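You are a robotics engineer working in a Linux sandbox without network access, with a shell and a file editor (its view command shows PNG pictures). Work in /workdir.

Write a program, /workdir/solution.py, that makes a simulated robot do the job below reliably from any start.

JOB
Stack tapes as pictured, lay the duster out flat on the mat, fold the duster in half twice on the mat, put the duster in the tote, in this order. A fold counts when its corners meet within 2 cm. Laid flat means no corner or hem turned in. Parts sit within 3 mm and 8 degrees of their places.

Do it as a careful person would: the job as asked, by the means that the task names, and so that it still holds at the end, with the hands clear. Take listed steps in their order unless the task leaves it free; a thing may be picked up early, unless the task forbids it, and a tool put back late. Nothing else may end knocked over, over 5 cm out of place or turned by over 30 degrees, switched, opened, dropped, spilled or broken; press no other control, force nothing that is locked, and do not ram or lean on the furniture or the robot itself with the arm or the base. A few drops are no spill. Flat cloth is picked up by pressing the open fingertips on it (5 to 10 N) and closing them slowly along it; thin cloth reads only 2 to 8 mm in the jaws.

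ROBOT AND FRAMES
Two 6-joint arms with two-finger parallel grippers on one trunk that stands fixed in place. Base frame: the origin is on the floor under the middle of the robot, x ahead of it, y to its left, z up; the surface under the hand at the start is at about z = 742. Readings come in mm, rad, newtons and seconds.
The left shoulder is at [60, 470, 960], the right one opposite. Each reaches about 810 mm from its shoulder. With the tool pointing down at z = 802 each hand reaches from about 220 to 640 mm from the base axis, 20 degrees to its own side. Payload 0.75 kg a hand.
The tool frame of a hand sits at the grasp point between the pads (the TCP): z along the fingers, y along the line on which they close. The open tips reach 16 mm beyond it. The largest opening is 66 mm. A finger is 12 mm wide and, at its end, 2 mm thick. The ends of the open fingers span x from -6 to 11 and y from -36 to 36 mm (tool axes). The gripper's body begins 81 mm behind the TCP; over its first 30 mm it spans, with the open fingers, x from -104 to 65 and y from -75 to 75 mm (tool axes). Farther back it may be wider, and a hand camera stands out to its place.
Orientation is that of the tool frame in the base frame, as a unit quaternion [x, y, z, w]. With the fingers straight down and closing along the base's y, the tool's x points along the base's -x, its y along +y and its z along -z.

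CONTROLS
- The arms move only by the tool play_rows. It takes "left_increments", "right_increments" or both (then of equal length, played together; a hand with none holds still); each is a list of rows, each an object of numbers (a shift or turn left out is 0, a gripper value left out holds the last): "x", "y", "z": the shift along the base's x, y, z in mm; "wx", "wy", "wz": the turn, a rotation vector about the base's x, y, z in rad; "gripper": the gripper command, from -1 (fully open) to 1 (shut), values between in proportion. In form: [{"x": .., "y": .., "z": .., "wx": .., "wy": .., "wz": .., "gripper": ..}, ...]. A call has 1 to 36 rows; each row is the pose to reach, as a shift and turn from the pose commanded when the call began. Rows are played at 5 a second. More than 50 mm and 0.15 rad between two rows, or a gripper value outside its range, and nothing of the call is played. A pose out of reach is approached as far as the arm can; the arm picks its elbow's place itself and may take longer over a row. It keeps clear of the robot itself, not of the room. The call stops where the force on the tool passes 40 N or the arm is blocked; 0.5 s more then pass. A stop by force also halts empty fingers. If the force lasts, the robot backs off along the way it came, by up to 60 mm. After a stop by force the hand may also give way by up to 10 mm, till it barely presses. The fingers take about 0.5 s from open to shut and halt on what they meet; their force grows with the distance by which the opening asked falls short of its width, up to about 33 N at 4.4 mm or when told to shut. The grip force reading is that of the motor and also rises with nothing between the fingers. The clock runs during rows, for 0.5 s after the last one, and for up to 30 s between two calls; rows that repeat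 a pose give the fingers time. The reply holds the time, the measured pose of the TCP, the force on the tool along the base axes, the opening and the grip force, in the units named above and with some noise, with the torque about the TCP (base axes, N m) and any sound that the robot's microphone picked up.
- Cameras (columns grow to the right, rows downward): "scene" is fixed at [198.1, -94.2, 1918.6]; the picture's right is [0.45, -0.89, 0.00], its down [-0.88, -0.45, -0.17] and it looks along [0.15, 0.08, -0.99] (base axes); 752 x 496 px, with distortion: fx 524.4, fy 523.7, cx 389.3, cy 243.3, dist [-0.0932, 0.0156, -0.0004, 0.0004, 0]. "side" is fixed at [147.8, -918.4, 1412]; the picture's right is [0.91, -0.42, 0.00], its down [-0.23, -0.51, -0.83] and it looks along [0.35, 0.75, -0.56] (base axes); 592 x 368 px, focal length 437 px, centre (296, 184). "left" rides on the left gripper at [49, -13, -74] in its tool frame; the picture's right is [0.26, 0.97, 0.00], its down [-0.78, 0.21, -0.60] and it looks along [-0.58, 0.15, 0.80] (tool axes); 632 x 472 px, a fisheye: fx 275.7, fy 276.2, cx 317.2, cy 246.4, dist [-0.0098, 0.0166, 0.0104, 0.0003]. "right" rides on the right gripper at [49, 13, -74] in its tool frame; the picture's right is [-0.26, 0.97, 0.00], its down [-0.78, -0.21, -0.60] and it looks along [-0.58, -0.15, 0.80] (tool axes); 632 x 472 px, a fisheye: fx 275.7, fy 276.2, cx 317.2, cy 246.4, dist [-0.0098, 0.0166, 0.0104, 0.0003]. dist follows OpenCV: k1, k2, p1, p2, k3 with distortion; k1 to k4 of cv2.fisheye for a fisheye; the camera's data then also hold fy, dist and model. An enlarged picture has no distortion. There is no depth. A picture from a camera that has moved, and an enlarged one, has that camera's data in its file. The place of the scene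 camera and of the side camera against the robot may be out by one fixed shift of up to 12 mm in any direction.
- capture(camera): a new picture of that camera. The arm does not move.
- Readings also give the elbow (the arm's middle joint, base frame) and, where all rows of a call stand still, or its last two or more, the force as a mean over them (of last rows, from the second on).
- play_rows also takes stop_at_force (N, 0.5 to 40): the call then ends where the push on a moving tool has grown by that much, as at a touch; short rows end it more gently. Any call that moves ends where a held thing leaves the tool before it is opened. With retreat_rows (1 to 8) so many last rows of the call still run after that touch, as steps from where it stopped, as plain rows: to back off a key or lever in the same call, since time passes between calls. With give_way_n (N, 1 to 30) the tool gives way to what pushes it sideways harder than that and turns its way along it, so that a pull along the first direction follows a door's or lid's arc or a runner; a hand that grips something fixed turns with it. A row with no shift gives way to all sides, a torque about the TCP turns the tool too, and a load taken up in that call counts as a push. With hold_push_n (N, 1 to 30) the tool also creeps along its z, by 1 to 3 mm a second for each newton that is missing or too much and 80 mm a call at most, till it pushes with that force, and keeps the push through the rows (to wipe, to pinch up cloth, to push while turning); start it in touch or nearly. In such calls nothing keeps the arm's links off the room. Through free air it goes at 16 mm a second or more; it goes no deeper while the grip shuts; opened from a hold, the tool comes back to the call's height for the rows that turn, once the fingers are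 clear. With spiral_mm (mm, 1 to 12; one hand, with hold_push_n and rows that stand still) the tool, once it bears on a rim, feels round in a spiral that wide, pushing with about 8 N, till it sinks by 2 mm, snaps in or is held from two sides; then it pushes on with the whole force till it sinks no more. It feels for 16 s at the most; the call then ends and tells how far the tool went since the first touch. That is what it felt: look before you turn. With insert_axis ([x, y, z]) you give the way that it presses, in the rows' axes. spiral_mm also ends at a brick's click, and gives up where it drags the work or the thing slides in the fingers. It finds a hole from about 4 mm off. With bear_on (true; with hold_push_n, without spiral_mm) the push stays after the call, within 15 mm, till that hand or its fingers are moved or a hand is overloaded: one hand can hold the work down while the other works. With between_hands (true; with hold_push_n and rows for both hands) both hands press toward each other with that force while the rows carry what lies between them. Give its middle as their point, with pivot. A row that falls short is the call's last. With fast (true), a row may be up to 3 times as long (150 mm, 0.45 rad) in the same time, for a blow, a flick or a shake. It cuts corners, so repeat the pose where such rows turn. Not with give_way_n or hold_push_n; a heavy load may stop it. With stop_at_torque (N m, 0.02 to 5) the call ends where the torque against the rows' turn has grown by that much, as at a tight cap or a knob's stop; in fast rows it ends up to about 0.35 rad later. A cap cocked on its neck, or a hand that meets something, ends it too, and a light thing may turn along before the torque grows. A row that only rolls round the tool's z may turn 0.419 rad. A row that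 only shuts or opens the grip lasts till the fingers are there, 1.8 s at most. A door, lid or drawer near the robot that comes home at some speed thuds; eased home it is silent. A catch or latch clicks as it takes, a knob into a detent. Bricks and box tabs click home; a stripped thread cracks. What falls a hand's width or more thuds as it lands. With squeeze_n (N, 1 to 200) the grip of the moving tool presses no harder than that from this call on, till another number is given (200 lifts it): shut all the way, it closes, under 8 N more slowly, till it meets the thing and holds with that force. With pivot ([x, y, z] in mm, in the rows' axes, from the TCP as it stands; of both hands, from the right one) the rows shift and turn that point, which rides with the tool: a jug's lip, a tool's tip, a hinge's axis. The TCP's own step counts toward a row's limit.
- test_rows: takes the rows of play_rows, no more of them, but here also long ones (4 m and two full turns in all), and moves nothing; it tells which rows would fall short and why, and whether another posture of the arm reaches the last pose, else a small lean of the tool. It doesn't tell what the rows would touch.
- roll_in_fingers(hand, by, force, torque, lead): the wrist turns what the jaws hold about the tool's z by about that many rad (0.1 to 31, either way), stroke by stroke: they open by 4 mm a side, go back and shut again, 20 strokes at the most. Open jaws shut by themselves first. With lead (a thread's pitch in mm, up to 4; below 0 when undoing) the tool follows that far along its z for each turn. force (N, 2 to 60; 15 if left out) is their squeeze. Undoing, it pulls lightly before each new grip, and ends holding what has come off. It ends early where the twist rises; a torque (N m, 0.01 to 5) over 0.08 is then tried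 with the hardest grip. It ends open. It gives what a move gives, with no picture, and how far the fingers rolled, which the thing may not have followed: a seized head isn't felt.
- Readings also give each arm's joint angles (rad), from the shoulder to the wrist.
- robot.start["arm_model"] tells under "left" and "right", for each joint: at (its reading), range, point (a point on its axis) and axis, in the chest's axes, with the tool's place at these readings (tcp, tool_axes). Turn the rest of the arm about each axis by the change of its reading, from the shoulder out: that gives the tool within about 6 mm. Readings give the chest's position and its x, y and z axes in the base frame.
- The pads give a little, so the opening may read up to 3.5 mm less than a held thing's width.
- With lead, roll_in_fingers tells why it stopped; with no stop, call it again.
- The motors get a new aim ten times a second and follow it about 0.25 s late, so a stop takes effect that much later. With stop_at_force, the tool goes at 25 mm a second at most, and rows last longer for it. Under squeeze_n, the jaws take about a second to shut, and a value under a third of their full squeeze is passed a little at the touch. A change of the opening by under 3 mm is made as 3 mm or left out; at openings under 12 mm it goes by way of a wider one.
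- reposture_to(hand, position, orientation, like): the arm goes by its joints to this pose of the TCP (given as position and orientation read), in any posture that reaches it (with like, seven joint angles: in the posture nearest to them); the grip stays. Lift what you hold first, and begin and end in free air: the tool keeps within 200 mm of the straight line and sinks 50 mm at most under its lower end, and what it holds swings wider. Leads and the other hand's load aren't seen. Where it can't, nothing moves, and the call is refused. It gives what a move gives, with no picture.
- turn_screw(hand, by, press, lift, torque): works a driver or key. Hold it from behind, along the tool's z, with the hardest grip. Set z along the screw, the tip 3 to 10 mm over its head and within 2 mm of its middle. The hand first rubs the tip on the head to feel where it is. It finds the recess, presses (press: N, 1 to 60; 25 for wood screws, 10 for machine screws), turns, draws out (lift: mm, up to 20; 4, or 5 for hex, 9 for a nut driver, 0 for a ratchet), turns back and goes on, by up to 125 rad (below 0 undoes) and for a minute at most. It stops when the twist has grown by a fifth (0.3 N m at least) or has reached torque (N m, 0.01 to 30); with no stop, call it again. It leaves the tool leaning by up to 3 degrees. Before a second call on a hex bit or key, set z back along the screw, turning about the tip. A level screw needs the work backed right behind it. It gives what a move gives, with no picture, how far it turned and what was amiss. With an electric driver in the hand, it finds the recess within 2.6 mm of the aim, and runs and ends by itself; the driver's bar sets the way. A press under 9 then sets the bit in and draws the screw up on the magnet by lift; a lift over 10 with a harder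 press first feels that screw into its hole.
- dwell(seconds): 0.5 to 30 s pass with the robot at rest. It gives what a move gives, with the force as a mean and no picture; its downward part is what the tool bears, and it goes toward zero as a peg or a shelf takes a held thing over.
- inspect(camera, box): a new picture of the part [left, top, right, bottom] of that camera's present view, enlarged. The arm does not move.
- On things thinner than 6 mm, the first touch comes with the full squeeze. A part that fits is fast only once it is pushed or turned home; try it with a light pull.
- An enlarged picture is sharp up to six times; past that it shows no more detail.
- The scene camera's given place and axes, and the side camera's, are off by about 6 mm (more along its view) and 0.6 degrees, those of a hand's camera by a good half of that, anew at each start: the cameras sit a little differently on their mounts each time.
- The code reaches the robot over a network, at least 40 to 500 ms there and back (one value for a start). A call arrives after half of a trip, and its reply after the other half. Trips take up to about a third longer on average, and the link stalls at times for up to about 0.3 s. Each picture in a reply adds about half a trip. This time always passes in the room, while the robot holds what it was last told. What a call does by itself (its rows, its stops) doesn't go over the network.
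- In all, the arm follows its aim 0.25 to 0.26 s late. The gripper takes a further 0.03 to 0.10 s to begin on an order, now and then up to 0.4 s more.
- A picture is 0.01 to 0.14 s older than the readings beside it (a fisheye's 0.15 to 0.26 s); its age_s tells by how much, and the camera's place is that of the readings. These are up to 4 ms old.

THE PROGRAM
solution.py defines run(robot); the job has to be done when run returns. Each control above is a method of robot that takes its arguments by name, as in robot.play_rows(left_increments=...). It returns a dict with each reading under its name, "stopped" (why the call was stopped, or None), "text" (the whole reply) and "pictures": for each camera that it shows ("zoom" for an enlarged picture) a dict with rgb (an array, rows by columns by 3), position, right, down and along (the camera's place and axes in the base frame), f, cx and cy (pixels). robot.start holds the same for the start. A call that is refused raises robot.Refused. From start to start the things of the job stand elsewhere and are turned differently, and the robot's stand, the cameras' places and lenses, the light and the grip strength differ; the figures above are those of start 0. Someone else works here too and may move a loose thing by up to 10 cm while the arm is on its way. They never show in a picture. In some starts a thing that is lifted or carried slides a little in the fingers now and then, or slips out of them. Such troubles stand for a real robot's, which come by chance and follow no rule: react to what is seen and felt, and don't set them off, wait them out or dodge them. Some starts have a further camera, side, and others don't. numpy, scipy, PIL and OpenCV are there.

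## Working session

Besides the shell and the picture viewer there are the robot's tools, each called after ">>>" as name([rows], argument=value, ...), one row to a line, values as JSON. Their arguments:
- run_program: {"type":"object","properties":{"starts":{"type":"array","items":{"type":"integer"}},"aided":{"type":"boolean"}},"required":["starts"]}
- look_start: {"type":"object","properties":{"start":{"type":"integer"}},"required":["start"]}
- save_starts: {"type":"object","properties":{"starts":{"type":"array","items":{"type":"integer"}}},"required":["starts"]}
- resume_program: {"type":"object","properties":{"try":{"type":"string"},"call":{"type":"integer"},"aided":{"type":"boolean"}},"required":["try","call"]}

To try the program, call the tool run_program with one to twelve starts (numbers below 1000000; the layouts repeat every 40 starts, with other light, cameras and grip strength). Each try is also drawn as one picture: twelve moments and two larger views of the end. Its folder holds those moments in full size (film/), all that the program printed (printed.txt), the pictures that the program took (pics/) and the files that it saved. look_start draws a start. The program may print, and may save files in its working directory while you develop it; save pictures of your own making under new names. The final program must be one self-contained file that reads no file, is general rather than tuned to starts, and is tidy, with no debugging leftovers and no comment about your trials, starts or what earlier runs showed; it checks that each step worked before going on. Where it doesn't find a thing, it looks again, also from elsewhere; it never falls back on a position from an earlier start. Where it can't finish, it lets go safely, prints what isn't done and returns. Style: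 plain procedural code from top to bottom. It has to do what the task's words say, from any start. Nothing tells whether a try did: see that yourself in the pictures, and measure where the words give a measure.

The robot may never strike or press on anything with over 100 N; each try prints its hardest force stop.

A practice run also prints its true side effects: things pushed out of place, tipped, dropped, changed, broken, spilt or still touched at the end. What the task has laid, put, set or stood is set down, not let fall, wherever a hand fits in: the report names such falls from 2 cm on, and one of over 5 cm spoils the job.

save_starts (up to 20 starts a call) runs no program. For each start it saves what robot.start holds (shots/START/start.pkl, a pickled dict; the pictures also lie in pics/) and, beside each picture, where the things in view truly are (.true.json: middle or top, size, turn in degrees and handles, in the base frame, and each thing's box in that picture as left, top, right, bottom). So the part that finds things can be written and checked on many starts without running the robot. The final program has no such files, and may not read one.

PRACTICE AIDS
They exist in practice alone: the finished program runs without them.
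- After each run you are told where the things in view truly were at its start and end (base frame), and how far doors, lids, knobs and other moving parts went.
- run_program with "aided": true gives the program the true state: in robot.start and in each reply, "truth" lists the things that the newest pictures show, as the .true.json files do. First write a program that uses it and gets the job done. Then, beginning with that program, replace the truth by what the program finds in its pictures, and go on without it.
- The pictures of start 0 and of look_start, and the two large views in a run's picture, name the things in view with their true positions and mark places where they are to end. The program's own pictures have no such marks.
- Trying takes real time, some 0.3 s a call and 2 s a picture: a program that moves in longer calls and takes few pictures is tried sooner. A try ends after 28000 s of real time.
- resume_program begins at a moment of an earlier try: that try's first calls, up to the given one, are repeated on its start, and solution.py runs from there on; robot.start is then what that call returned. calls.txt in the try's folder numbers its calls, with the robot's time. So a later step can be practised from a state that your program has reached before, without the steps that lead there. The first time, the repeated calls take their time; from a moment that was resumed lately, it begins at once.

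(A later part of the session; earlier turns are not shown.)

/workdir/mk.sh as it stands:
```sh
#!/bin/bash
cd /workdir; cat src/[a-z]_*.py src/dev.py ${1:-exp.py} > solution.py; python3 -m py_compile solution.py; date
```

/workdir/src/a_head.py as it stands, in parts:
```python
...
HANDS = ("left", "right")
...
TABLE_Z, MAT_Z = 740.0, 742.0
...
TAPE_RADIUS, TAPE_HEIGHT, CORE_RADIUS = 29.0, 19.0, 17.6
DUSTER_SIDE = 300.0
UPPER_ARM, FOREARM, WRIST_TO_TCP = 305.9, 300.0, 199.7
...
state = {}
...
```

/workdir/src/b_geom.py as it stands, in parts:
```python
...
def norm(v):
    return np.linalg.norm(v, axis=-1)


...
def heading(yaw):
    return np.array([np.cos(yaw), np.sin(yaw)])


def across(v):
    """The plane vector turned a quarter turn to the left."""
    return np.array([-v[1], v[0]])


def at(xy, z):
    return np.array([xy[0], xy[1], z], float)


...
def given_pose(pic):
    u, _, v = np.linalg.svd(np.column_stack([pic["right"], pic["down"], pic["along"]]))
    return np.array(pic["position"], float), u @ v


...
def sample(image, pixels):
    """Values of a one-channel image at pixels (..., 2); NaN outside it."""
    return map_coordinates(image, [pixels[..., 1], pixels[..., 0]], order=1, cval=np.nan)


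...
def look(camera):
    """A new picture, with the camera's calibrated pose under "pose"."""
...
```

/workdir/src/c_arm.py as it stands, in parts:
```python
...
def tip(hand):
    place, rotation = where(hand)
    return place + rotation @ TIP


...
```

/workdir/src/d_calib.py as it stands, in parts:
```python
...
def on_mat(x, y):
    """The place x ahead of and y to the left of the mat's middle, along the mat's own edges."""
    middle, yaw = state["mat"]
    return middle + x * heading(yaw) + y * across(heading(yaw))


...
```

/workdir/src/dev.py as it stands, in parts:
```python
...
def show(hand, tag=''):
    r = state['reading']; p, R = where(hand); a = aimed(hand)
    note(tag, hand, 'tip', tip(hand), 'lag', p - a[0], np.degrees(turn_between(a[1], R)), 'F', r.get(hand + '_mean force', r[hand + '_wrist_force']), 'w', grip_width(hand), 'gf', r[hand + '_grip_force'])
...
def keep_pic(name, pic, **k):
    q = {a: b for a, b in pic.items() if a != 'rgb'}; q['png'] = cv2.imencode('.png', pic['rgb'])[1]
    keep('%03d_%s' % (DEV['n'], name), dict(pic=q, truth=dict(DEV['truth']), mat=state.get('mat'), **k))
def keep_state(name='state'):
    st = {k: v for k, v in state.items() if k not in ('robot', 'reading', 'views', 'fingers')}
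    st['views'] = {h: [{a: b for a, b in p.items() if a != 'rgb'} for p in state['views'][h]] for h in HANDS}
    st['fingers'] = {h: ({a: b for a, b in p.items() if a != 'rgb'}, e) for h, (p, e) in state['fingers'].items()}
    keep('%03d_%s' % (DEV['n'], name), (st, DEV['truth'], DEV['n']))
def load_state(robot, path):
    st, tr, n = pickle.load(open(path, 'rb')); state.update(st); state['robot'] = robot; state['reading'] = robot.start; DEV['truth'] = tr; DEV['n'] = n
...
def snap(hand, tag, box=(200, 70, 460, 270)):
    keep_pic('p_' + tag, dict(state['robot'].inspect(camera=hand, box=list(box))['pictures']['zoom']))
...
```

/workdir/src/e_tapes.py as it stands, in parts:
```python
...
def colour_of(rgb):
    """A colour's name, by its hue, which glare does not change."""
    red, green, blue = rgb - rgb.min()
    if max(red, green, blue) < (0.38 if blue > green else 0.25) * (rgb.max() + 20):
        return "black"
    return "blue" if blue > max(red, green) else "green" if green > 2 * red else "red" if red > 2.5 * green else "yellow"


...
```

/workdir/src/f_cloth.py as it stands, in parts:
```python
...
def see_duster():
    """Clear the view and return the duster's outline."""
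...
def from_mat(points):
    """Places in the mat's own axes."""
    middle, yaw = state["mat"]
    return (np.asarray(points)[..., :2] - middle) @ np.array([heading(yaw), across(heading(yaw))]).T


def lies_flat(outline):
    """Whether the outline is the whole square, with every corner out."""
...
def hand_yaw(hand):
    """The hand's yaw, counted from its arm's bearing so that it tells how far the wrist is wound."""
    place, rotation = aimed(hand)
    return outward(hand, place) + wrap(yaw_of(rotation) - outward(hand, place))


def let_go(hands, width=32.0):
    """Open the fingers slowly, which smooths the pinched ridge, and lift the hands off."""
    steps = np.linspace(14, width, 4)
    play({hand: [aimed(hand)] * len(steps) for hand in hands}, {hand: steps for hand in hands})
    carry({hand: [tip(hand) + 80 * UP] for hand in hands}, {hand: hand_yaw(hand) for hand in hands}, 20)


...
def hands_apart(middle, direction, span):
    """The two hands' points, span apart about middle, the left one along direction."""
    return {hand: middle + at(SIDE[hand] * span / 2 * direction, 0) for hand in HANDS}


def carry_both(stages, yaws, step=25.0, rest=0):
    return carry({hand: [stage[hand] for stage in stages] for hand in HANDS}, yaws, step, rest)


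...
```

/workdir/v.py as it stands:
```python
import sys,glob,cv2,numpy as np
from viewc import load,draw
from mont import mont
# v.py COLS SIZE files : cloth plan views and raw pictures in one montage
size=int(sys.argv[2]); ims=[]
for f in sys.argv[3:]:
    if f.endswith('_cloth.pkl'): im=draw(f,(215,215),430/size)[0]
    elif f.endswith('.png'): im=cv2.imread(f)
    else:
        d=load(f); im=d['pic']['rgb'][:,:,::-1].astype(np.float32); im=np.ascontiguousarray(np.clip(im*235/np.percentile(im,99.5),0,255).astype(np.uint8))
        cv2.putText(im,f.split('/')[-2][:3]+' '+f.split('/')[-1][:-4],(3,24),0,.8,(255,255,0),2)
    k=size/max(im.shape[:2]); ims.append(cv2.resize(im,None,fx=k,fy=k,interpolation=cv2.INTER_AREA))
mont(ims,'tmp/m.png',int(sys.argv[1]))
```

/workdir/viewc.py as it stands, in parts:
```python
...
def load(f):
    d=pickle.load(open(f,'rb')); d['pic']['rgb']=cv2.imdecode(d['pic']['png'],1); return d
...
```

```bash
cd /workdir && cat exp.py; for s in 3 5 10 12 17; do echo == $s; tail -n 12 runs/010_start$s/notes.txt | cut -c1-220; ls runs/010_start$s/pics | tail -n 12 | tr '\n' ' '; done
```

```text
@guarded
def run(robot):
    load_state(robot, '/workdir/runs/021_start0/238_state.pkl')
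    stroke({'left': (on_mat(100, 165), on_mat(146, 140)), 'right': (on_mat(100, -100), on_mat(146, -137))}, width=14.)
    o = see_duster(); lies_flat(o)
    c = named_corners(o); e = unit(c['nl'] - c['nr']); n = -across(e)
    sp = {'left': (c['nl'] - 12 * e + 16 * n, e), 'right': (c['nr'] + 12 * e + 16 * n, e)}
    note(pinch(sp, 42.))
    for h in HANDS: snap(h, h)
    keep_state('held')
== 3
  File "solution.py", line 1337, in g
    try: f(Spy(robot))
         ~^^^^^^^^^^^^
  File "solution.py", line 1355, in run
    stack_tape(level)
    ~~~~~~~~~~^^^^^^^
  File "solution.py", line 932, in stack_tape
    tapes = see_tapes(colour)
  File "solution.py", line 742, in see_tapes
    raise Unfinished("the %s tape was not found" % colour)
<run_path>.Unfinished: the red tape was not found

119_zoom.json 119_zoom.png 120_zoom.json 120_zoom.png 122_left.json 122_left.png 126_left.json 126_left.png 129_right.json 129_right.png 133_right.json 133_right.png == 5
  File "solution.py", line 1337, in g
    try: f(Spy(robot))
         ~^^^^^^^^^^^^
  File "solution.py", line 1355, in run
    stack_tape(level)
    ~~~~~~~~~~^^^^^^^
  File "solution.py", line 932, in stack_tape
    tapes = see_tapes(colour)
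  File "solution.py", line 742, in see_tapes
    raise Unfinished("the %s tape was not found" % colour)
<run_path>.Unfinished: the red tape was not found

134_zoom.json 134_zoom.png 135_zoom.json 135_zoom.png 137_left.json 137_left.png 141_left.json 141_left.png 144_right.json 144_right.png 148_right.json 148_right.png == 10
  File "solution.py", line 1337, in g
    try: f(Spy(robot))
         ~^^^^^^^^^^^^
  File "solution.py", line 1355, in run
    stack_tape(level)
    ~~~~~~~~~~^^^^^^^
  File "solution.py", line 932, in stack_tape
    tapes = see_tapes(colour)
  File "solution.py", line 742, in see_tapes
    raise Unfinished("the %s tape was not found" % colour)
<run_path>.Unfinished: the red tape was not found

119_zoom.json 119_zoom.png 120_zoom.json 120_zoom.png 122_left.json 122_left.png 126_left.json 126_left.png 129_right.json 129_right.png 133_right.json 133_right.png == 12
  File "solution.py", line 1337, in g
    try: f(Spy(robot))
         ~^^^^^^^^^^^^
  File "solution.py", line 1355, in run
    stack_tape(level)
    ~~~~~~~~~~^^^^^^^
  File "solution.py", line 932, in stack_tape
    tapes = see_tapes(colour)
  File "solution.py", line 742, in see_tapes
    raise Unfinished("the %s tape was not found" % colour)
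<run_path>.Unfinished: the red tape was not found

133_zoom.json 133_zoom.png 134_zoom.json 134_zoom.png 136_left.json 136_left.png 140_left.json 140_left.png 143_right.json 143_right.png 147_right.json 147_right.png == 17
  File "solution.py", line 1337, in g
    try: f(Spy(robot))
         ~^^^^^^^^^^^^
  File "solution.py", line 1355, in run
    stack_tape(level)
    ~~~~~~~~~~^^^^^^^
  File "solution.py", line 932, in stack_tape
    tapes = see_tapes(colour)
  File "solution.py", line 742, in see_tapes
    raise Unfinished("the %s tape was not found" % colour)
<run_path>.Unfinished: the red tape was not found

192_zoom.json 192_zoom.png 193_zoom.json 193_zoom.png 195_left.json 195_left.png 198_left.json 198_left.png 202_right.json 202_right.png 205_right.json 205_right.png 
```

```bash
cd /workdir && cat viewc.py mont.py vp.py; cat shots/0/pics/*scene*.true.json | head -c 3000; ls shots
```

```text
import sys,glob,pickle,cv2,numpy as np
import solution as s
from mont import mont
def load(f):
    d=pickle.load(open(f,'rb')); d['pic']['rgb']=cv2.imdecode(d['pic']['png'],1); return d
def draw(f,half=(230,300),step=1.3,mid=None):
    d=load(f); o=d.get('outline'); m=(o.min(0)+o.max(0))/2 if mid is None else mid
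    im,org=s.plan_view(d['pic'],m,half,744,step); im=np.maximum(im,0); im=np.ascontiguousarray(np.clip(im*230/np.percentile(im,99),0,255).astype(np.uint8)[::-1,::-1,::-1])
    P=lambda p:(int(im.shape[1]-1-(p[1]-org[1])/step),int(im.shape[0]-1-(p[0]-org[0])/step))
    for k,c in enumerate(d.get('corners',[])): cv2.circle(im,P(c),3,(0,0,255),-1)
    for c in d.get('marks',[]): cv2.circle(im,P(c),6,(255,0,0),1)
    cv2.putText(im,f.split('/')[-2][4:]+' '+f.split('/')[-1][:3]+' '+str(d['truth'].get('duster',{}).get('lies_open',''))+' '+str(d.get('tag') or ''),(3,14),0,.45,(255,255,0),1)
    return im,P,d
if __name__=='__main__':
    cols=int(sys.argv[1]); h=int(sys.argv[2]); step=float(sys.argv[3])
    mont([draw(f,(h,h),step)[0] for f in sys.argv[4:]],'tmp/m.png',cols)
import sys, cv2, numpy as np, os
def mont(files, out, cols=3, w=None):
    ims=[cv2.imread(f) if isinstance(f,str) else f for f in files]
    if w: ims=[cv2.resize(i,(w,int(i.shape[0]*w/i.shape[1])),interpolation=cv2.INTER_AREA) for i in ims]
    H=max(i.shape[0] for i in ims); W=max(i.shape[1] for i in ims)
    rows=(len(ims)+cols-1)//cols
    o=np.zeros((rows*H,cols*W,3),np.uint8)
    for k,i in enumerate(ims):
        i=i.copy()
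        if isinstance(files[k],str): cv2.putText(i,os.path.basename(files[k])[:-4],(3,14),0,0.5,(255,255,0),1)
        o[k//cols*H:k//cols*H+i.shape[0],k%cols*W:k%cols*W+i.shape[1]]=i
    cv2.imwrite(out,o)
if __name__=='__main__':
    mont(sys.argv[4:],sys.argv[1],int(sys.argv[2]),int(sys.argv[3]) or None)
import sys,glob,cv2,numpy as np
from viewc import load
from mont import mont
ims=[]
for f in sys.argv[3:]:
    d=load(f); im=d['pic']['rgb'][:,:,::-1].astype(np.float32); im=np.ascontiguousarray(np.clip(im*235/np.percentile(im,99.5),0,255).astype(np.uint8))
    cv2.putText(im,f.split('/')[-2][4:]+' '+f.split('/')[-1][:-4],(3,20),0,.7,(255,255,0),2); ims.append(im)
mont(ims,'tmp/m.png',int(sys.argv[1]),int(sys.argv[2]) or None)
{"time_s": 0.0, "things": [{"name": "black tape roll", "centre": [372.0, 129.0, 749.0], "size": [58.0, 58.0, 19.0], "yaw": 34.0, "tilt": 0, "foot_top_z": [740.0, 759.0], "box": [325, 206, 352, 233]}, {"name": "red tape roll", "centre": [277.0, 145.0, 749.0], "size": [58.0, 58.0, 19.0], "yaw": 92.0, "tilt": 0, "foot_top_z": [740.0, 759.0], "box": [300, 240, 326, 266]}, {"name": "green tape roll", "centre": [330.0, 399.0, 749.0], "size": [58.0, 58.0, 19.0], "yaw": 91.0, "tilt": 0, "foot_top_z": [740.0, 759.0], "box": [215, 170, 242, 197]}, {"name": "yellow tape roll", "centre": [356.0, 279.0, 749.0], "size": [58.0, 58.0, 19.0], "yaw": -162.0, "tilt": 0, "foot_top_z": [740.0, 759.0], "box": [265, 183, 292, 210]}, {"name": "duster", "centre": [538.0, 201.0, 758.0], "corners": [[429.0, 141.0, 745.0], [550.0, 126.0, 773.0], [628.0, 246.0, 743.0], [465.0, 296.0, 741.0]], "top_z": 804.0, "own_corners": [[592.0, 240.0, 741.0], [631.0, 174.0, 754.0], [463.0, 193.0, 741.0], [465.0, 296.0, 741.0]], "lies_open": 0.26, "box": [296, 105, 376, 196]}, {"name": "mat",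 "top": [418.0, -118.0, 742.0], "size": [380.0, 360.0], "yaw": -90.0}, {"name": "tote", "top": [463.0, -453.0, 744.0], "size": [220.0, 220.0], "yaw": -90.0}]}0
1
10
11
12
13
14
15
16
17
18
19
2
3
4
5
6
7
8
9
```

```bash
cd /workdir && for s in 3 5 10 12 17; do ls runs/010_start$s/pics | grep zoom.png | tail -n 4 | tr '\n' ' '; echo; done; python3 mont.py tmp/m.png 5 260 $(for s in 3 5 10 12 17; do ls runs/010_start$s/pics/*zoom.png | tail -n 3 | head -n 1; done); cut -c1-170 runs/010_start17/notes.txt | head -n 70
```

```text
081_zoom.png 117_zoom.png 119_zoom.png 120_zoom.png 
111_zoom.png 132_zoom.png 134_zoom.png 135_zoom.png 
081_zoom.png 117_zoom.png 119_zoom.png 120_zoom.png 
097_zoom.png 131_zoom.png 133_zoom.png 134_zoom.png 
162_zoom.png 190_zoom.png 192_zoom.png 193_zoom.png 
[35 51s 54r] pick left black [482.5 349.8 760. ] [482.9 349.4 760. ] twist 0.00 lean 0.16
[38 55s 57r] round tape [484.3 349.  745. ] left tip [485.4 349.1 744.7] lag [ 1.1  0.2 -0.3] [-0.1  0.1  0.2] F [-4.7, 1.9, 2.3] w 66.1 gf 0.0
[41 60s 62r] held left 3 [5.6 0.5 0.6] -6.8 [0.71, 0.29, 0.71]
[42 63s 64r] lowered 0.8 left tip [406.  -13.3 746.7] lag [8.1 4.  2.4] [ 0.  -0.2  0.1] F [-7.1, 11.5, 3.6] w 55.1 gf 32.6
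[47 74s 72r] pick right black [397. -15. 761.] [405.4 -10.6 760. ] twist 0.00 lean 0.04
[50 78s 74r] round tape [406.3  -9.4 745. ] right tip [408.2  -8.9 747. ] lag [1.9 0.4 2. ] [ 0.3 -0.2 -0.1] F [-2.5, -2.3, 2.5] w 66.1 gf 0.0
[53 83s 79r] held right 3 [ 7.2 -0.   1.8] -2.4 [0.92, 0.92, 0.92]
[53 83s 79r] peg [ 409.  -256.1] [ 408.2 -254.2]
[55 86s 81r] over peg [-0.2  0.4  8.9]
[56 87s 82r] on peg [ 1.1  1.  -4.1]
[56 87s 82r]  right tip [ 412.7 -253.5  824.9] lag [1.1 1.  8. ] [ 0.7 -1.2 -0.3] F [1.6, 0.6, 2.4] w 56.9 gf 32.3
[59 90s 85r] held right 3 [ 7.1 -0.2  1.8] -2.4 [0.92, 0.92, 0.92]
[59 90s 85r] peg [ 408.1 -256.8] [ 408.2 -254.2]
[62 94s 88r] over peg [-0.3 -0.6  6.4]
[63 95s 89r] on peg [ 2.5 -1.  -1.4]
[63 95s 89r]  right tip [ 413.  -256.   827.6] lag [ 2.4 -1.  10.8] [ 0.8 -1.1 -0. ] F [0.3, 0.9, 4.5] w 56.9 gf 33.3
[66 98s 93r] held right 3 [ 7.1 -0.1  2. ] -2.1 [0.92, 0.92, 0.92]
[66 98s 93r] peg [ 407.7 -257.1] [ 408.2 -254.2]
[70 103s 96r] over peg [0.9 0.3 6.6]
[71 104s 97r] on peg [ 0.6  0.5 -1.3]
[71 104s 97r]  right tip [ 410.7 -255.   827.8] lag [ 0.6  0.5 10.9] [ 0.7 -1.   0.2] F [1.3, 0.8, 3.5] w 56.9 gf 32.9
[74 107s 101r] held right 3 [ 7.4 -0.1  1.9] -2.4 [0.92, 0.92, 0.92]
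[74 107s 101r] peg [ 407.8 -256.9] [ 408.2 -254.2]
[76 110s 103r] over peg [-0.   0.9  6.8]
[77 111s 105r] on peg [ 1.9 -0.2 -1.8]
[77 111s 105r]  right tip [ 412.4 -255.3  827.2] lag [ 1.8 -0.2 10.4] [ 0.5 -1.1  0.2] F [2.4, 0.9, 3.0] w 56.9 gf 33.5
[80 118s 111r] lowered 0.1 right tip [400.2 -13.3 747.1] lag [ 1.4 -0.9  1.8] [ 0.8 -0.9 -0.1] F [-0.6, -0.4, 6.2] w 56.9 gf 33.0
[90 130s 123r] pick right black [397.7 -16.2 760. ] [398.9 -15.8 760. ] twist 0.00 lean 0.04
[93 134s 126r] round tape [399.7 -14.6 745. ] right tip [400.5 -13.4 747.9] lag [0.7 1.2 3. ] [ 0.1 -0.1 -0.1] F [-1.5, -2.8, 3.0] w 66.1 gf 0.0
[96 139s 131r] held right 3 [ 8.4 -0.3  3.4] -2.8 [0.93, 0.93, 0.93]
[96 139s 131r] peg [ 407.3 -257.1] [ 406.2 -255.2]
[100 143s 136r] over peg [-0.7 -0.2  7.9]
[101 145s 137r] on peg [  1.1   0.5 -10.7]
[101 145s 137r]  right tip [ 411.7 -254.1  819.9] lag [1.1 0.5 1.4] [ 0.2 -0.3  0.2] F [2.0, 0.7, 1.7] w 55.6 gf 32.7
[102 148s 140r] lowered -0.7 right tip [ 411.5 -254.6  749.9] lag [ 0.8 -0.1  0.9] [ 0.2 -0.3  0.2] F [1.0, 0.5, 6.1] w 55.6 gf 33.2
[113 158s 152r] pick left red [328.1 237.8 760. ] [328.5 238.2 760. ] twist 0.00 lean 0.16
[115 161s 154r] round tape [329.6 237.2 745. ] left tip [329.4 236.2 745.2] lag [-0.3 -0.9  0.2] [-0.1 -0.3  0.6] F [-0.3, 0.8, 10.2] w 66.1 gf 0.0
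[118 166s 159r] held left 2 [ 3.8  0.6 -0. ] -6.4 [0.28, 0.57]
[119 168s 160r] lowered 1.8 left tip [391.1 -15.  746.8] lag [-5.6  0.7  3.3] [ 0.3  0.3 -0.6] F [-6.7, 9.8, 3.7] w 56.0 gf 32.7
[124 179s 167r] pick right red [397. -15. 761.] [391. -13. 760.] twist 0.00 lean 0.04
[127 183s 170r] round tape [391.8 -11.8 745. ] right tip [392.4 -10.5 749.7] lag [0.5 1.3 4.7] [ 0.1 -0.1  0.1] F [-4.2, -5.3, 2.7] w 65.5 gf 0.1
[129 184s 172r] stopped: stopped in row 8 (right hand): the held thing left the tool; the commanded pose is now the measured one
[129 187s 172r] peg None [ 406.2 -255.2]
[145 209s 193r] pick right red [425.2 -77.  760. ] [426.4 -75.  760. ] twist 0.00 lean 0.00
[148 213s 195r] round tape [427.4 -73.9 745. ] right tip [428.3 -74.9 745.6] lag [ 0.9 -1.   0.6] [0.  0.1 0.1] F [-7.1, -7.6, 2.5] w 66.1 gf 0.0
[151 217s 201r] held right 3 [ 7.  -0.3  1.1] -0.1 [0.89, 0.89, 0.89]
[151 217s 201r] peg [ 407.1 -257.2] [ 406.2 -255.2]
[155 222s 206r] over peg [-0. -1.  7.]
[156 223s 208r] on peg [  0.6   0.4 -11.1]
[156 223s 208r]  right tip [ 409.2 -255.6  817. ] lag [0.6 0.4 0.9] [-0.2  0.2 -0. ] F [0.6, -0.2, 2.3] w 55.1 gf 32.7
[157 226s 211r] lowered -0.2 right tip [ 409.3 -255.6  766.9] lag [0.6 0.4 1.3] [-0.1  0.  -0.2] F [-0.7, -1.4, 8.9] w 55.1 gf 33.4
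[177 256s 243r] Traceback (most recent call last):
  File "solution.py", line 1337, in g
    try: f(Spy(robot))
         ~^^^^^^^^^^^^
  File "solution.py", line 1355, in run
    stack_tape(level)
    ~~~~~~~~~~^^^^^^^
  File "solution.py", line 932, in stack_tape
    tapes = see_tapes(colour)
  File "solution.py", line 742, in see_tapes
    raise Unfinished("the %s tape was not found" % colour)
<run_path>.Unfinished: the red tape was not found
```

View /workdir/tmp/m.png

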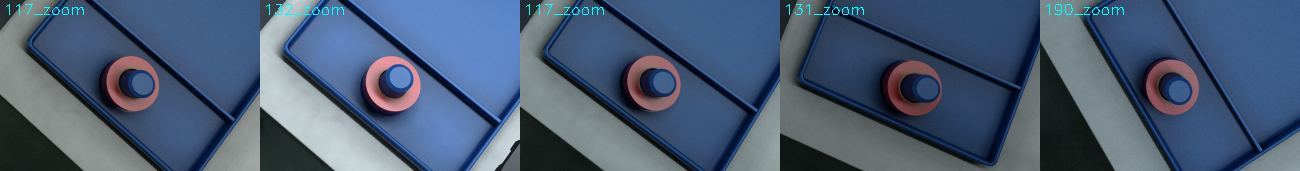

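```bash
cd /workdir && cat t2.py | head -50; python3 - <<'E'
import cv2,glob,numpy as np
for s,n in ((3,117),(5,132),(10,117),(12,131),(17,190)):
    im=cv2.imread(f'runs/010_start{s}/pics/{n}_zoom.png')[:,:,::-1].astype(float)
    m=(im[...,0]-im[...,2]>25)&(im[...,0]>100)
    print(s,np.percentile(im[m],[10,50,90],axis=0).round().tolist())
E
```

```text
import glob,cv2,numpy as np, solution as s, time
from viewc import load
np.set_printoptions(precision=2)
for r in sorted(glob.glob('runs/007_*')):
    print(r)
    for f in sorted(glob.glob(r+'/*_tapes.pkl')):
        d=load(f); s.state['mat']=d['mat']; s.DEV['truth']=d['truth']; s.DEV['scores']=[]; t0=time.time()
        t=s.find_tapes(d['pic'],s.on_mat(0,150),(230,450))
        print(' scene',s.DEV['scores'][0],{c:(p-s.true_to_world(d['truth'][c+' tape roll']['centre']))[:2].round(1).tolist() if c in s.TAPE_ORDER else p for c,p in t.items()},'%.1fs'%(time.time()-t0))
    d=load(glob.glob(r+'/*_tote.pkl')[0]); s.DEV['scores']=[]; tote=s.find_tote(d['pic']); d0=load(glob.glob(r+'/*_scene.pkl')[0]); t0=s.find_tote(d0['pic'])
    pg=s.find_rings(d['pic'],s.peg_shade,s.peg_evidence,s.on_mat(-116,-335),40,824)
    print(' tote',tote[0]-s.on_mat(0,-335),round(tote[1]-d['mat'][1],3),t0 and t0[0]-s.on_mat(0,-335),s.DEV['scores'])
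    out=[]
    for f in [sorted(glob.glob(r+'/*_peg.pkl'))[i] for i in (1,2)]+[sorted(glob.glob(r+'/*_pegheld.pkl'))[i] for i in (1,4)]:
        d=load(f); s.DEV['scores']=[]; pg=s.find_rings(d['pic'],s.peg_shade,s.peg_evidence,s.on_mat(-116,-335),40,824)
        if pg:
            c,R,k=s.fit_ring(d['pic'],s.peg_shade,11.3,pg[0],np.eye(3),[0,1,2]); out.append((s.DEV['scores'][0][:2],c-s.at(s.on_mat(-116,-335),824),round(k,2)))
        else: out.append(s.DEV['scores'][0][:2])
    print(' peg',*[str(o).replace('array','').replace('np.float64','').replace(', dtype=float32','') for o in out])
    out=[]
    for f in sorted(glob.glob(r+'/*_over.pkl')):
        d=load(f); s.DEV['truth']=d['truth']; s.DEV['scores']=[]; p=s.true_to_world(d['truth'][d['colour']+' tape roll']['centre'])+[0,0,9.5]
        t=s.find_tapes(d['pic'],p,110)
        if d['colour'] in t:
            c,R,k=s.fit_ring(d['pic'],s.core_shade,17.6,t[d['colour']],np.eye(3),[0,1,2]); out.append((s.DEV['scores'][0][:3],''.join(c[0] for c in t),c-p,round(k,2)))
        else: out.append(('MISS',s.DEV['scores'][0][:2],list(t)))
    print(' over',*[str(o).replace('array','').replace('np.float64','').replace(', dtype=float32','') for o in out])
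3 [[128.0, 81.0, 80.0], [162.0, 108.0, 108.0], [174.0, 113.0, 114.0]]
5 [[161.0, 109.0, 112.0], [217.0, 147.0, 153.0], [232.0, 155.0, 163.0]]
10 [[125.0, 82.0, 84.0], [154.0, 108.0, 110.0], [163.0, 112.0, 115.0]]
12 [[105.0, 56.0, 58.0], [120.0, 69.0, 72.0], [133.0, 85.0, 88.0]]
17 [[117.0, 70.0, 75.0], [141.0, 88.0, 94.0], [152.0, 105.0, 111.0]]
```

```bash
cd /workdir && cat > t5.py <<'E'
import glob,pickle,json,cv2,numpy as np, solution as s
np.set_printoptions(precision=2,suppress=True,linewidth=200)
res={c:[] for c in s.TAPE_ORDER}
for k in range(20):
    st=pickle.load(open(f'shots/{k}/start.pkl','rb'))
    for cam,pic in st['pictures'].items():
        if cam=='side': continue
        pic=dict(pic); pic['pose']=s.given_pose(pic)
        tr=json.load(open(glob.glob(f'shots/{k}/pics/*{cam}*.true.json')[0]))['things']
        for t in tr:
            if 'tape' in t['name'] and 'box' in t:
                c=t['name'].split()[0]; l,tp,r,b=t['box']
                if l<2 or tp<2 or r>pic['rgb'].shape[1]-3 or b>pic['rgb'].shape[0]-3 or cam!='scene': continue
                cx,cy=(l+r)/2,(tp+b)/2; rad=(r-l)/2*0.74
                px=np.array([[cx+rad*np.cos(a),cy+rad*np.sin(a)] for a in np.linspace(0,6.28,24)])
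                col=np.median(np.column_stack([s.sample(pic['rgb'][...,i].astype(np.float32),px) for i in range(3)]),0)
                res[c].append((k,col.round(),round(float((col.max()-col.min())/(col.max()+20)),2)))
for c in res:
    print(c); print(*[f'{k}:{v.astype(int).tolist()}{q}' for k,v,q in res[c]])
E
python3 t5.py
```

```text
black
0:[20, 19, 17]0.06 1:[10, 12, 11]0.08 2:[17, 20, 20]0.09 3:[14, 16, 15]0.06 4:[28, 32, 31]0.08 5:[21, 23, 23]0.05 6:[12, 13, 12]0.04 7:[17, 19, 18]0.05 8:[23, 25, 24]0.06 9:[19, 21, 22]0.07 10:[12, 14, 14]0.06 11:[13, 14, 13]0.05 12:[16, 18, 18]0.06 13:[11, 12, 13]0.08 14:[7, 7, 7]0.02 15:[16, 18, 16]0.07 16:[14, 16, 14]0.05 17:[15, 17, 18]0.09 18:[21, 21, 21]0.01 19:[14, 16, 16]0.04
red
0:[104, 21, 17]0.7 1:[123, 30, 26]0.68 2:[91, 25, 26]0.59 3:[96, 20, 18]0.68 4:[103, 22, 18]0.69 5:[93, 40, 39]0.48 6:[103, 20, 18]0.69 7:[103, 22, 19]0.68 8:[109, 24, 20]0.69 9:[77, 27, 26]0.52 10:[95, 20, 19]0.66 11:[107, 21, 17]0.71 12:[93, 19, 17]0.67 13:[107, 20, 18]0.7 14:[111, 18, 15]0.73 15:[118, 27, 23]0.69 16:[124, 35, 30]0.65 17:[100, 24, 23]0.64 18:[106, 23, 21]0.67 19:[94, 23, 21]0.64
green
0:[21, 79, 49]0.58 1:[39, 95, 70]0.49 2:[23, 103, 75]0.65 3:[13, 63, 37]0.6 4:[20, 86, 56]0.62 5:[25, 108, 78]0.64 6:[14, 41, 26]0.44 7:[20, 80, 52]0.6 8:[15, 67, 43]0.6 9:[38, 84, 61]0.44 10:[11, 75, 48]0.67 11:[16, 87, 52]0.67 12:[19, 59, 41]0.51 13:[11, 76, 47]0.68 14:[13, 77, 47]0.66 15:[15, 40, 26]0.41 16:[17, 87, 55]0.65 17:[20, 89, 63]0.63 18:[23, 81, 54]0.57 19:[17, 25, 22]0.19
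yellow
0:[116, 88, 23]0.69 1:[113, 95, 28]0.64 2:[107, 98, 51]0.44 3:[116, 95, 27]0.66 4:[112, 97, 35]0.58 5:[142, 117, 35]0.66 6:[99, 81, 23]0.64 7:[115, 95, 27]0.65 8:[127, 104, 26]0.69 9:[84, 71, 17]0.65 10:[91, 76, 27]0.58 11:[110, 93, 32]0.6 12:[90, 74, 22]0.62 13:[101, 84, 25]0.63 14:[93, 70, 13]0.7 15:[106, 83, 22]0.66 16:[116, 95, 21]0.7 17:[109, 96, 33]0.59 18:[120, 99, 37]0.59 19:[129, 104, 23]0.71
```

```bash
cd /workdir && python3 - <<'E'
import re
p='src/e_tapes.py'; s=open(p).read()
s=s.replace('''    if max(red, green, blue) < (0.38 if blue > green else 0.25) * (rgb.max() + 20):''','''    if max(red, green, blue) < (0.38 if blue > max(red, green) else 0.17) * (rgb.max() + 20):''')
open(p,'w').write(s)
p='src/a_head.py'; s=open(p).read()
s=s.replace('DUSTER_SIDE = 300.0','DUSTER_SIDE = 316.0')
open(p,'w').write(s)
E
cat > exp.py <<'E'
@guarded
def run(robot):
    load_state(robot, '/workdir/runs/022_start0/261_held.pkl')
    for h in HANDS: show(h)
    yaws = {h: hand_yaw(h) for h in HANDS}
    span = norm(tip('left') - tip('right')); side = across(heading(state['mat'][1]))
    v = 30.
    P = lambda u, z: hands_apart(at(on_mat(u, v), MAT_Z + z), side, span)
    u0 = from_mat((tip('left') + tip('right')) / 2)[0]
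    L = 285.
    carry_both([P(u0 + 30, 120), P(u0 + 40, 240), P(-120, L + 30), P(-130, L + 15)], yaws, 30, 4)
    for h in HANDS: show(h, 'top')
    keep_pic('p_top', look('side') if 'side' in robot.start.get('pictures', {}) else look('scene'))
    carry_both([P(-130, L), P(-130 + 158, L - 158)], yaws, 20, 2)
    for h in HANDS: show(h, 'mid'); keep_pic('p_mid' + h, look(h))
    keep_state('mid')
    carry_both([P(-130 + 316 - L, 12)], yaws, 20, 2)
    for h in HANDS: show(h, 'low'); snap(h, 'low' + h)
    keep_state('low')
    let_go(HANDS)
    o = see_duster(); lies_flat(o)
E
./mk.sh
```

```text
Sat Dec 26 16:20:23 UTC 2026
```

>>> resume_program(try="022_start0", call=261, aided=true)

```text
start 0: the program ran to its end; ended at 445 s after 13 calls; force stops 0; side effects: none; picture: runs/023_start0/film.png
truly, at the start (base frame, mm): black tape roll middle [372.0, 129.0, 749.0], turned 34.0 degrees; red tape roll middle [277.0, 145.0, 749.0], turned 92.0 degrees; green tape roll middle [330.0, 399.0, 749.0], turned 91.0 degrees; yellow tape roll middle [356.0, 279.0, 749.0], turned -162.0 degrees; duster middle [538.0, 201.0, 758.0], its own corners [[592.0, 240.0, 741.0], [631.0, 174.0, 754.0], [463.0, 193.0, 741.0], [465.0, 296.0, 741.0]], 26% lying open; mat top [418.0, -118.0, 742.0], turned -90.0 degrees; tote top [463.0, -453.0, 744.0], turned -90.0 degrees
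truly, at the end (base frame, mm): black tape roll middle [303.0, -454.0, 753.0], turned -43.0 degrees; red tape roll middle [302.0, -454.0, 772.0], turned 24.0 degrees; green tape roll middle [303.0, -453.0, 791.0], turned -19.0 degrees; yellow tape roll middle [303.0, -452.0, 810.0], turned 106.0 degrees; duster middle [344.0, -87.0, 746.0], its own corners [[303.0, -242.0, 753.0], [318.0, -242.0, 743.0], [324.0, 58.0, 743.0], [308.0, 65.0, 757.0]], 45% lying open; mat top [418.0, -118.0, 742.0], turned -90.0 degrees; tote top [463.0, -453.0, 744.0], turned -90.0 degrees; tote middle [418.0, -453.0, 782.0], turned -90.0 degrees; wire hank middle [295.0, -931.0, 753.0], turned 90.0 degrees
```

```bash
cd /workdir && cut -c1-200 runs/023_start0/notes.txt; python3 v.py 3 460 runs/023_start0/*_p_*.pkl runs/023_start0/*_cloth.pkl
```

```text
[261 426s 63r]  left tip [273.1  38.  774.3] lag [ 0.3 -0.2  0.3] [-0.  0. -0.] F [1.0, -5.0, -3.4] w 2.5 gf 6.2
[261 426s 63r]  right tip [ 280.7 -258.   780.8] lag [-0.2  0.1  0. ] [0. 0. 0.] F [-0.9, 2.3, -5.6] w 7.9 gf 32.4
[262 430s 72r] top left tip [ 296.    49.3 1041.1] lag [ 5.8 -7.6 -0.9] [0.6 0.2 0.2] F [6.52, -11.75, 4.17] w 2.5 gf 5.6
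[262 430s 72r] top right tip [ 292.9 -236.1 1043.4] lag [4.5 3.5 1.4] [-0.3  0.3 -0.3] F [5.47, 5.18, 2.9] w 7.9 gf 32.6
[264 434s 82r] mid left tip [448.9  51.3 878.5] lag [ 0.6 -4.2  9.6] [-0.7 -0.1  0. ] F [-8.28, 9.49, -1.51] w 2.5 gf 5.9
[265 434s 83r] mid right tip [ 445.9 -239.3  873.1] lag [-0.4  1.2  4.1] [-0.1  0.4 -0.5] F [-6.2, -3.54, 0.41] w 7.9 gf 32.4
[267 437s 92r] low left tip [320.8  55.1 755.7] lag [-0.3 -1.5  1.7] [0.2 0.3 0.5] F [4.43, -7.62, -2.97] w 2.5 gf 6.0
[268 437s 94r] low right tip [ 321.5 -236.8  760.9] lag [2.  2.8 6.9] [ 0.7 -0.5 -0.5] F [1.52, 1.32, 2.74] w 7.9 gf 32.3
[274 445s 106r] cloth open 0.46 0.45 [[-115, -124, 753], [-100, -124, 743], [-94, 176, 743], [-110, 183, 757]]
[274 445s 106r] flat? open 0.458 sides [147.9 311.9 148.2 317.6] gaps [11.2  6.6  1.6  6. ] stray 10.3 at [[-147.0, 183.0], [-145.0, -129.0], [4.0, -125.0], [0.0, 193.0]]
```

View /workdir/tmp/m.png

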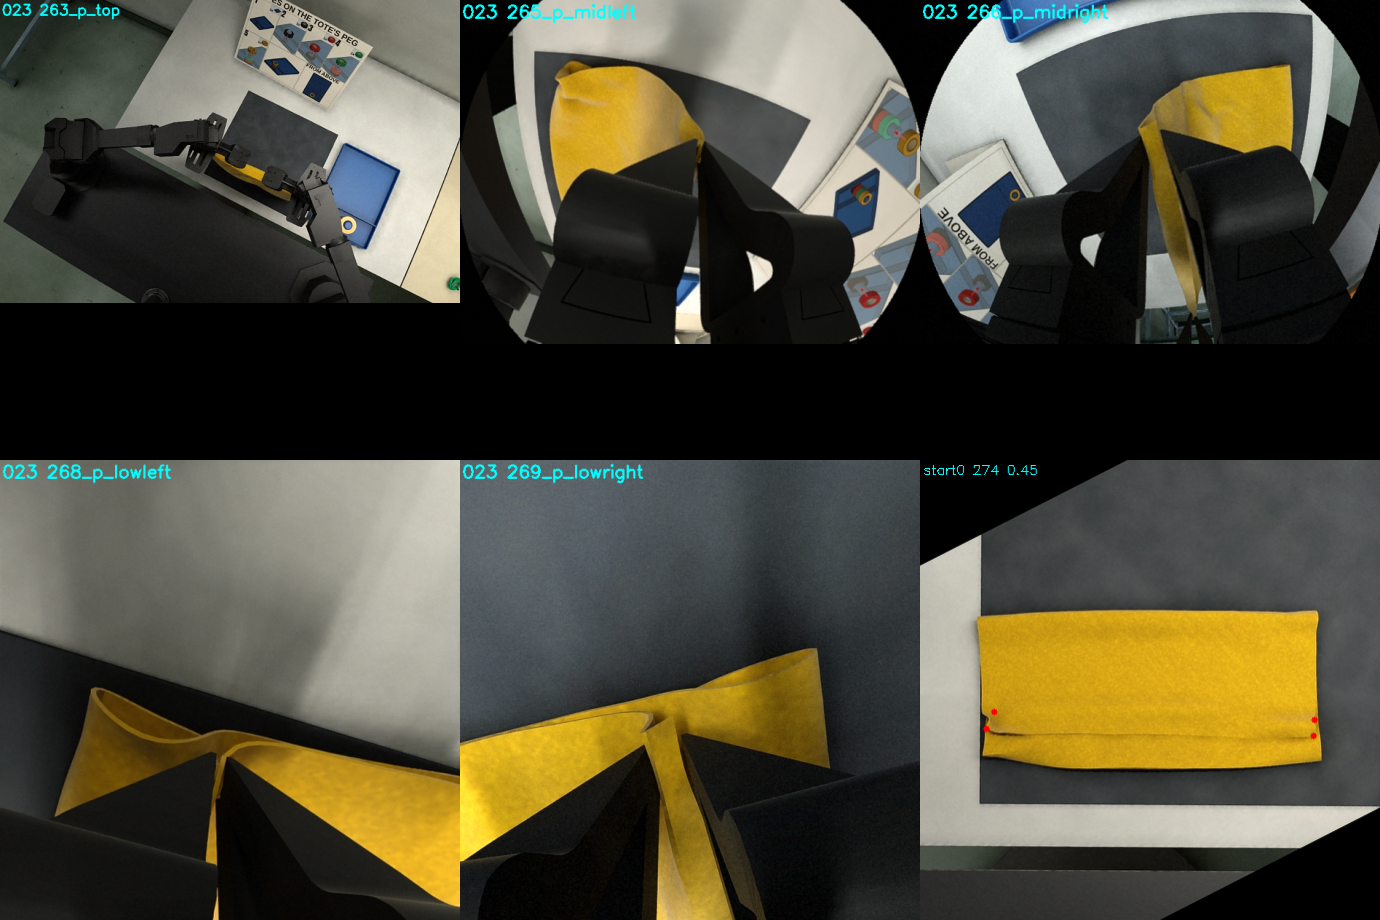

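```bash
cd /workdir && python3 - <<'E'
import pickle,numpy as np,cv2
st=pickle.load(open('shots/0/start.pkl','rb'))
print(st['arm_model']['left'])
print(st['text'][:600])
import glob,json
for k in range(20):
    tr=json.load(open(glob.glob(f'shots/{k}/pics/*scene*.true.json')[0]))['things']
    print(k,[t['top'] for t in tr if t['name']=='mat'], 'side' in pickle.load(open(f'shots/{k}/start.pkl','rb'))['pictures'],end='; ')
E
ls runs/023_start0/film; python3 mont.py tmp/m.png 2 750 runs/023_start0/film/0[13]*.* start0/pics/000_side.png runs/023_start0/pics/*scene.png 2>&1 | tail -n1
```

```text
{'at': [0.48956, 0.20019, 0.0, 1.39295, -0.00122, 1.56364, 0.4873], 'range': [[-3.05433, 3.05433], [-1.81514, 1.22173], [0.0, 0.0], [0.03491, 3.10669], [-3.05433, 3.05433], [-1.8326, 2.19911], [-3.05433, 3.05433]], 'point': [[60.0, 470.0, -48.0], [60.0, 470.0, 0.0], [60.0, 470.0, 0.0], [164.2, 414.5, 282.2], [340.6, 320.5, 277.7], [428.9, 273.5, 275.4], [427.5, 274.3, 170.7]], 'axis': [[0.0, 0.0, -1.0], [0.4702, 0.8826, 0.0], [0.0, 0.0, 0.0], [0.4702, 0.8826, 0.0], [-0.8823, 0.4701, 0.0224], [0.4702, 0.8825, 0.0013], [0.0129, -0.0083, 0.9999]], 'slides': [False, False, False, False, False, False, False], 'tcp': [426.4, 275.1, 75.7], 'tool_axes': [[-0.9999, 0.0014, 0.0121], [0.0015, 1.0, 0.0083], [-0.0121, 0.0083, -0.9999]]}
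time_s: 0.0
left_position: [426.3, 275.1, 1035.6]
left_orientation: [0.001, 1.0, 0.004, -0.006]
left_wrist_force: [-0.3, 0.3, -0.3]
left_wrist_torque: [-0.03, 0.02, 0.03]
left_grip_width: 65.9
left_grip_force: 0.0
left_joint angles: [0.489, 0.201, 0.0, 1.393, -0.002, 1.564, 0.487]
left_elbow: [163.9, 414.0, 1242.1]
right_position: [337.3, -103.0, 1039.0]
right_orientation: [-0.002, 1.0, -0.007, -0.005]
right_wrist_force: [-1.5, -0.5, -1.0]
right_wrist_torque: [0.03, 0.02, 0.0]
right_grip_width: 65.9
right_grip_force: 0.1
right_joint angles: [0.925, 0.37, 0.0, 1.131, 0.0, 1.658, 0.92]
right_elb
0 [[418.0, -118.0, 742.0]] True; 1 [[468.0, -68.0, 742.0]] True; 2 [[468.0, -68.0, 742.0]] True; 3 [[468.0, 32.0, 742.0]] True; 4 [[468.0, -18.0, 742.0]] True; 5 [[468.0, -68.0, 742.0]] True; 6 [[468.0, 32.0, 742.0]] True; 7 [[468.0, -18.0, 742.0]] True; 8 [[418.0, -118.0, 742.0]] True; 9 [[468.0, -68.0, 742.0]] True; 10 [[468.0, -18.0, 742.0]] True; 11 [[468.0, -68.0, 742.0]] True; 12 [[468.0, -68.0, 742.0]] True; 13 [[468.0, -68.0, 742.0]] True; 14 [[468.0, -68.0, 742.0]] True; 15 [[468.0, -68.0, 742.0]] True; 16 [[468.0, -68.0, 742.0]] True; 17 [[518.0, 82.0, 742.0]] True; 18 [[468.0, -68.0, 742.0]] True; 19 [[418.0, -118.0, 742.0]] True; 00_386s.png
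01_386s.png
02_407s.png
03_407s.png
04_430s.png
05_430s.png
06_431s.png
07_431s.png
08_445s.png
09_445s.png
10_445s.png
11_445s.png
```

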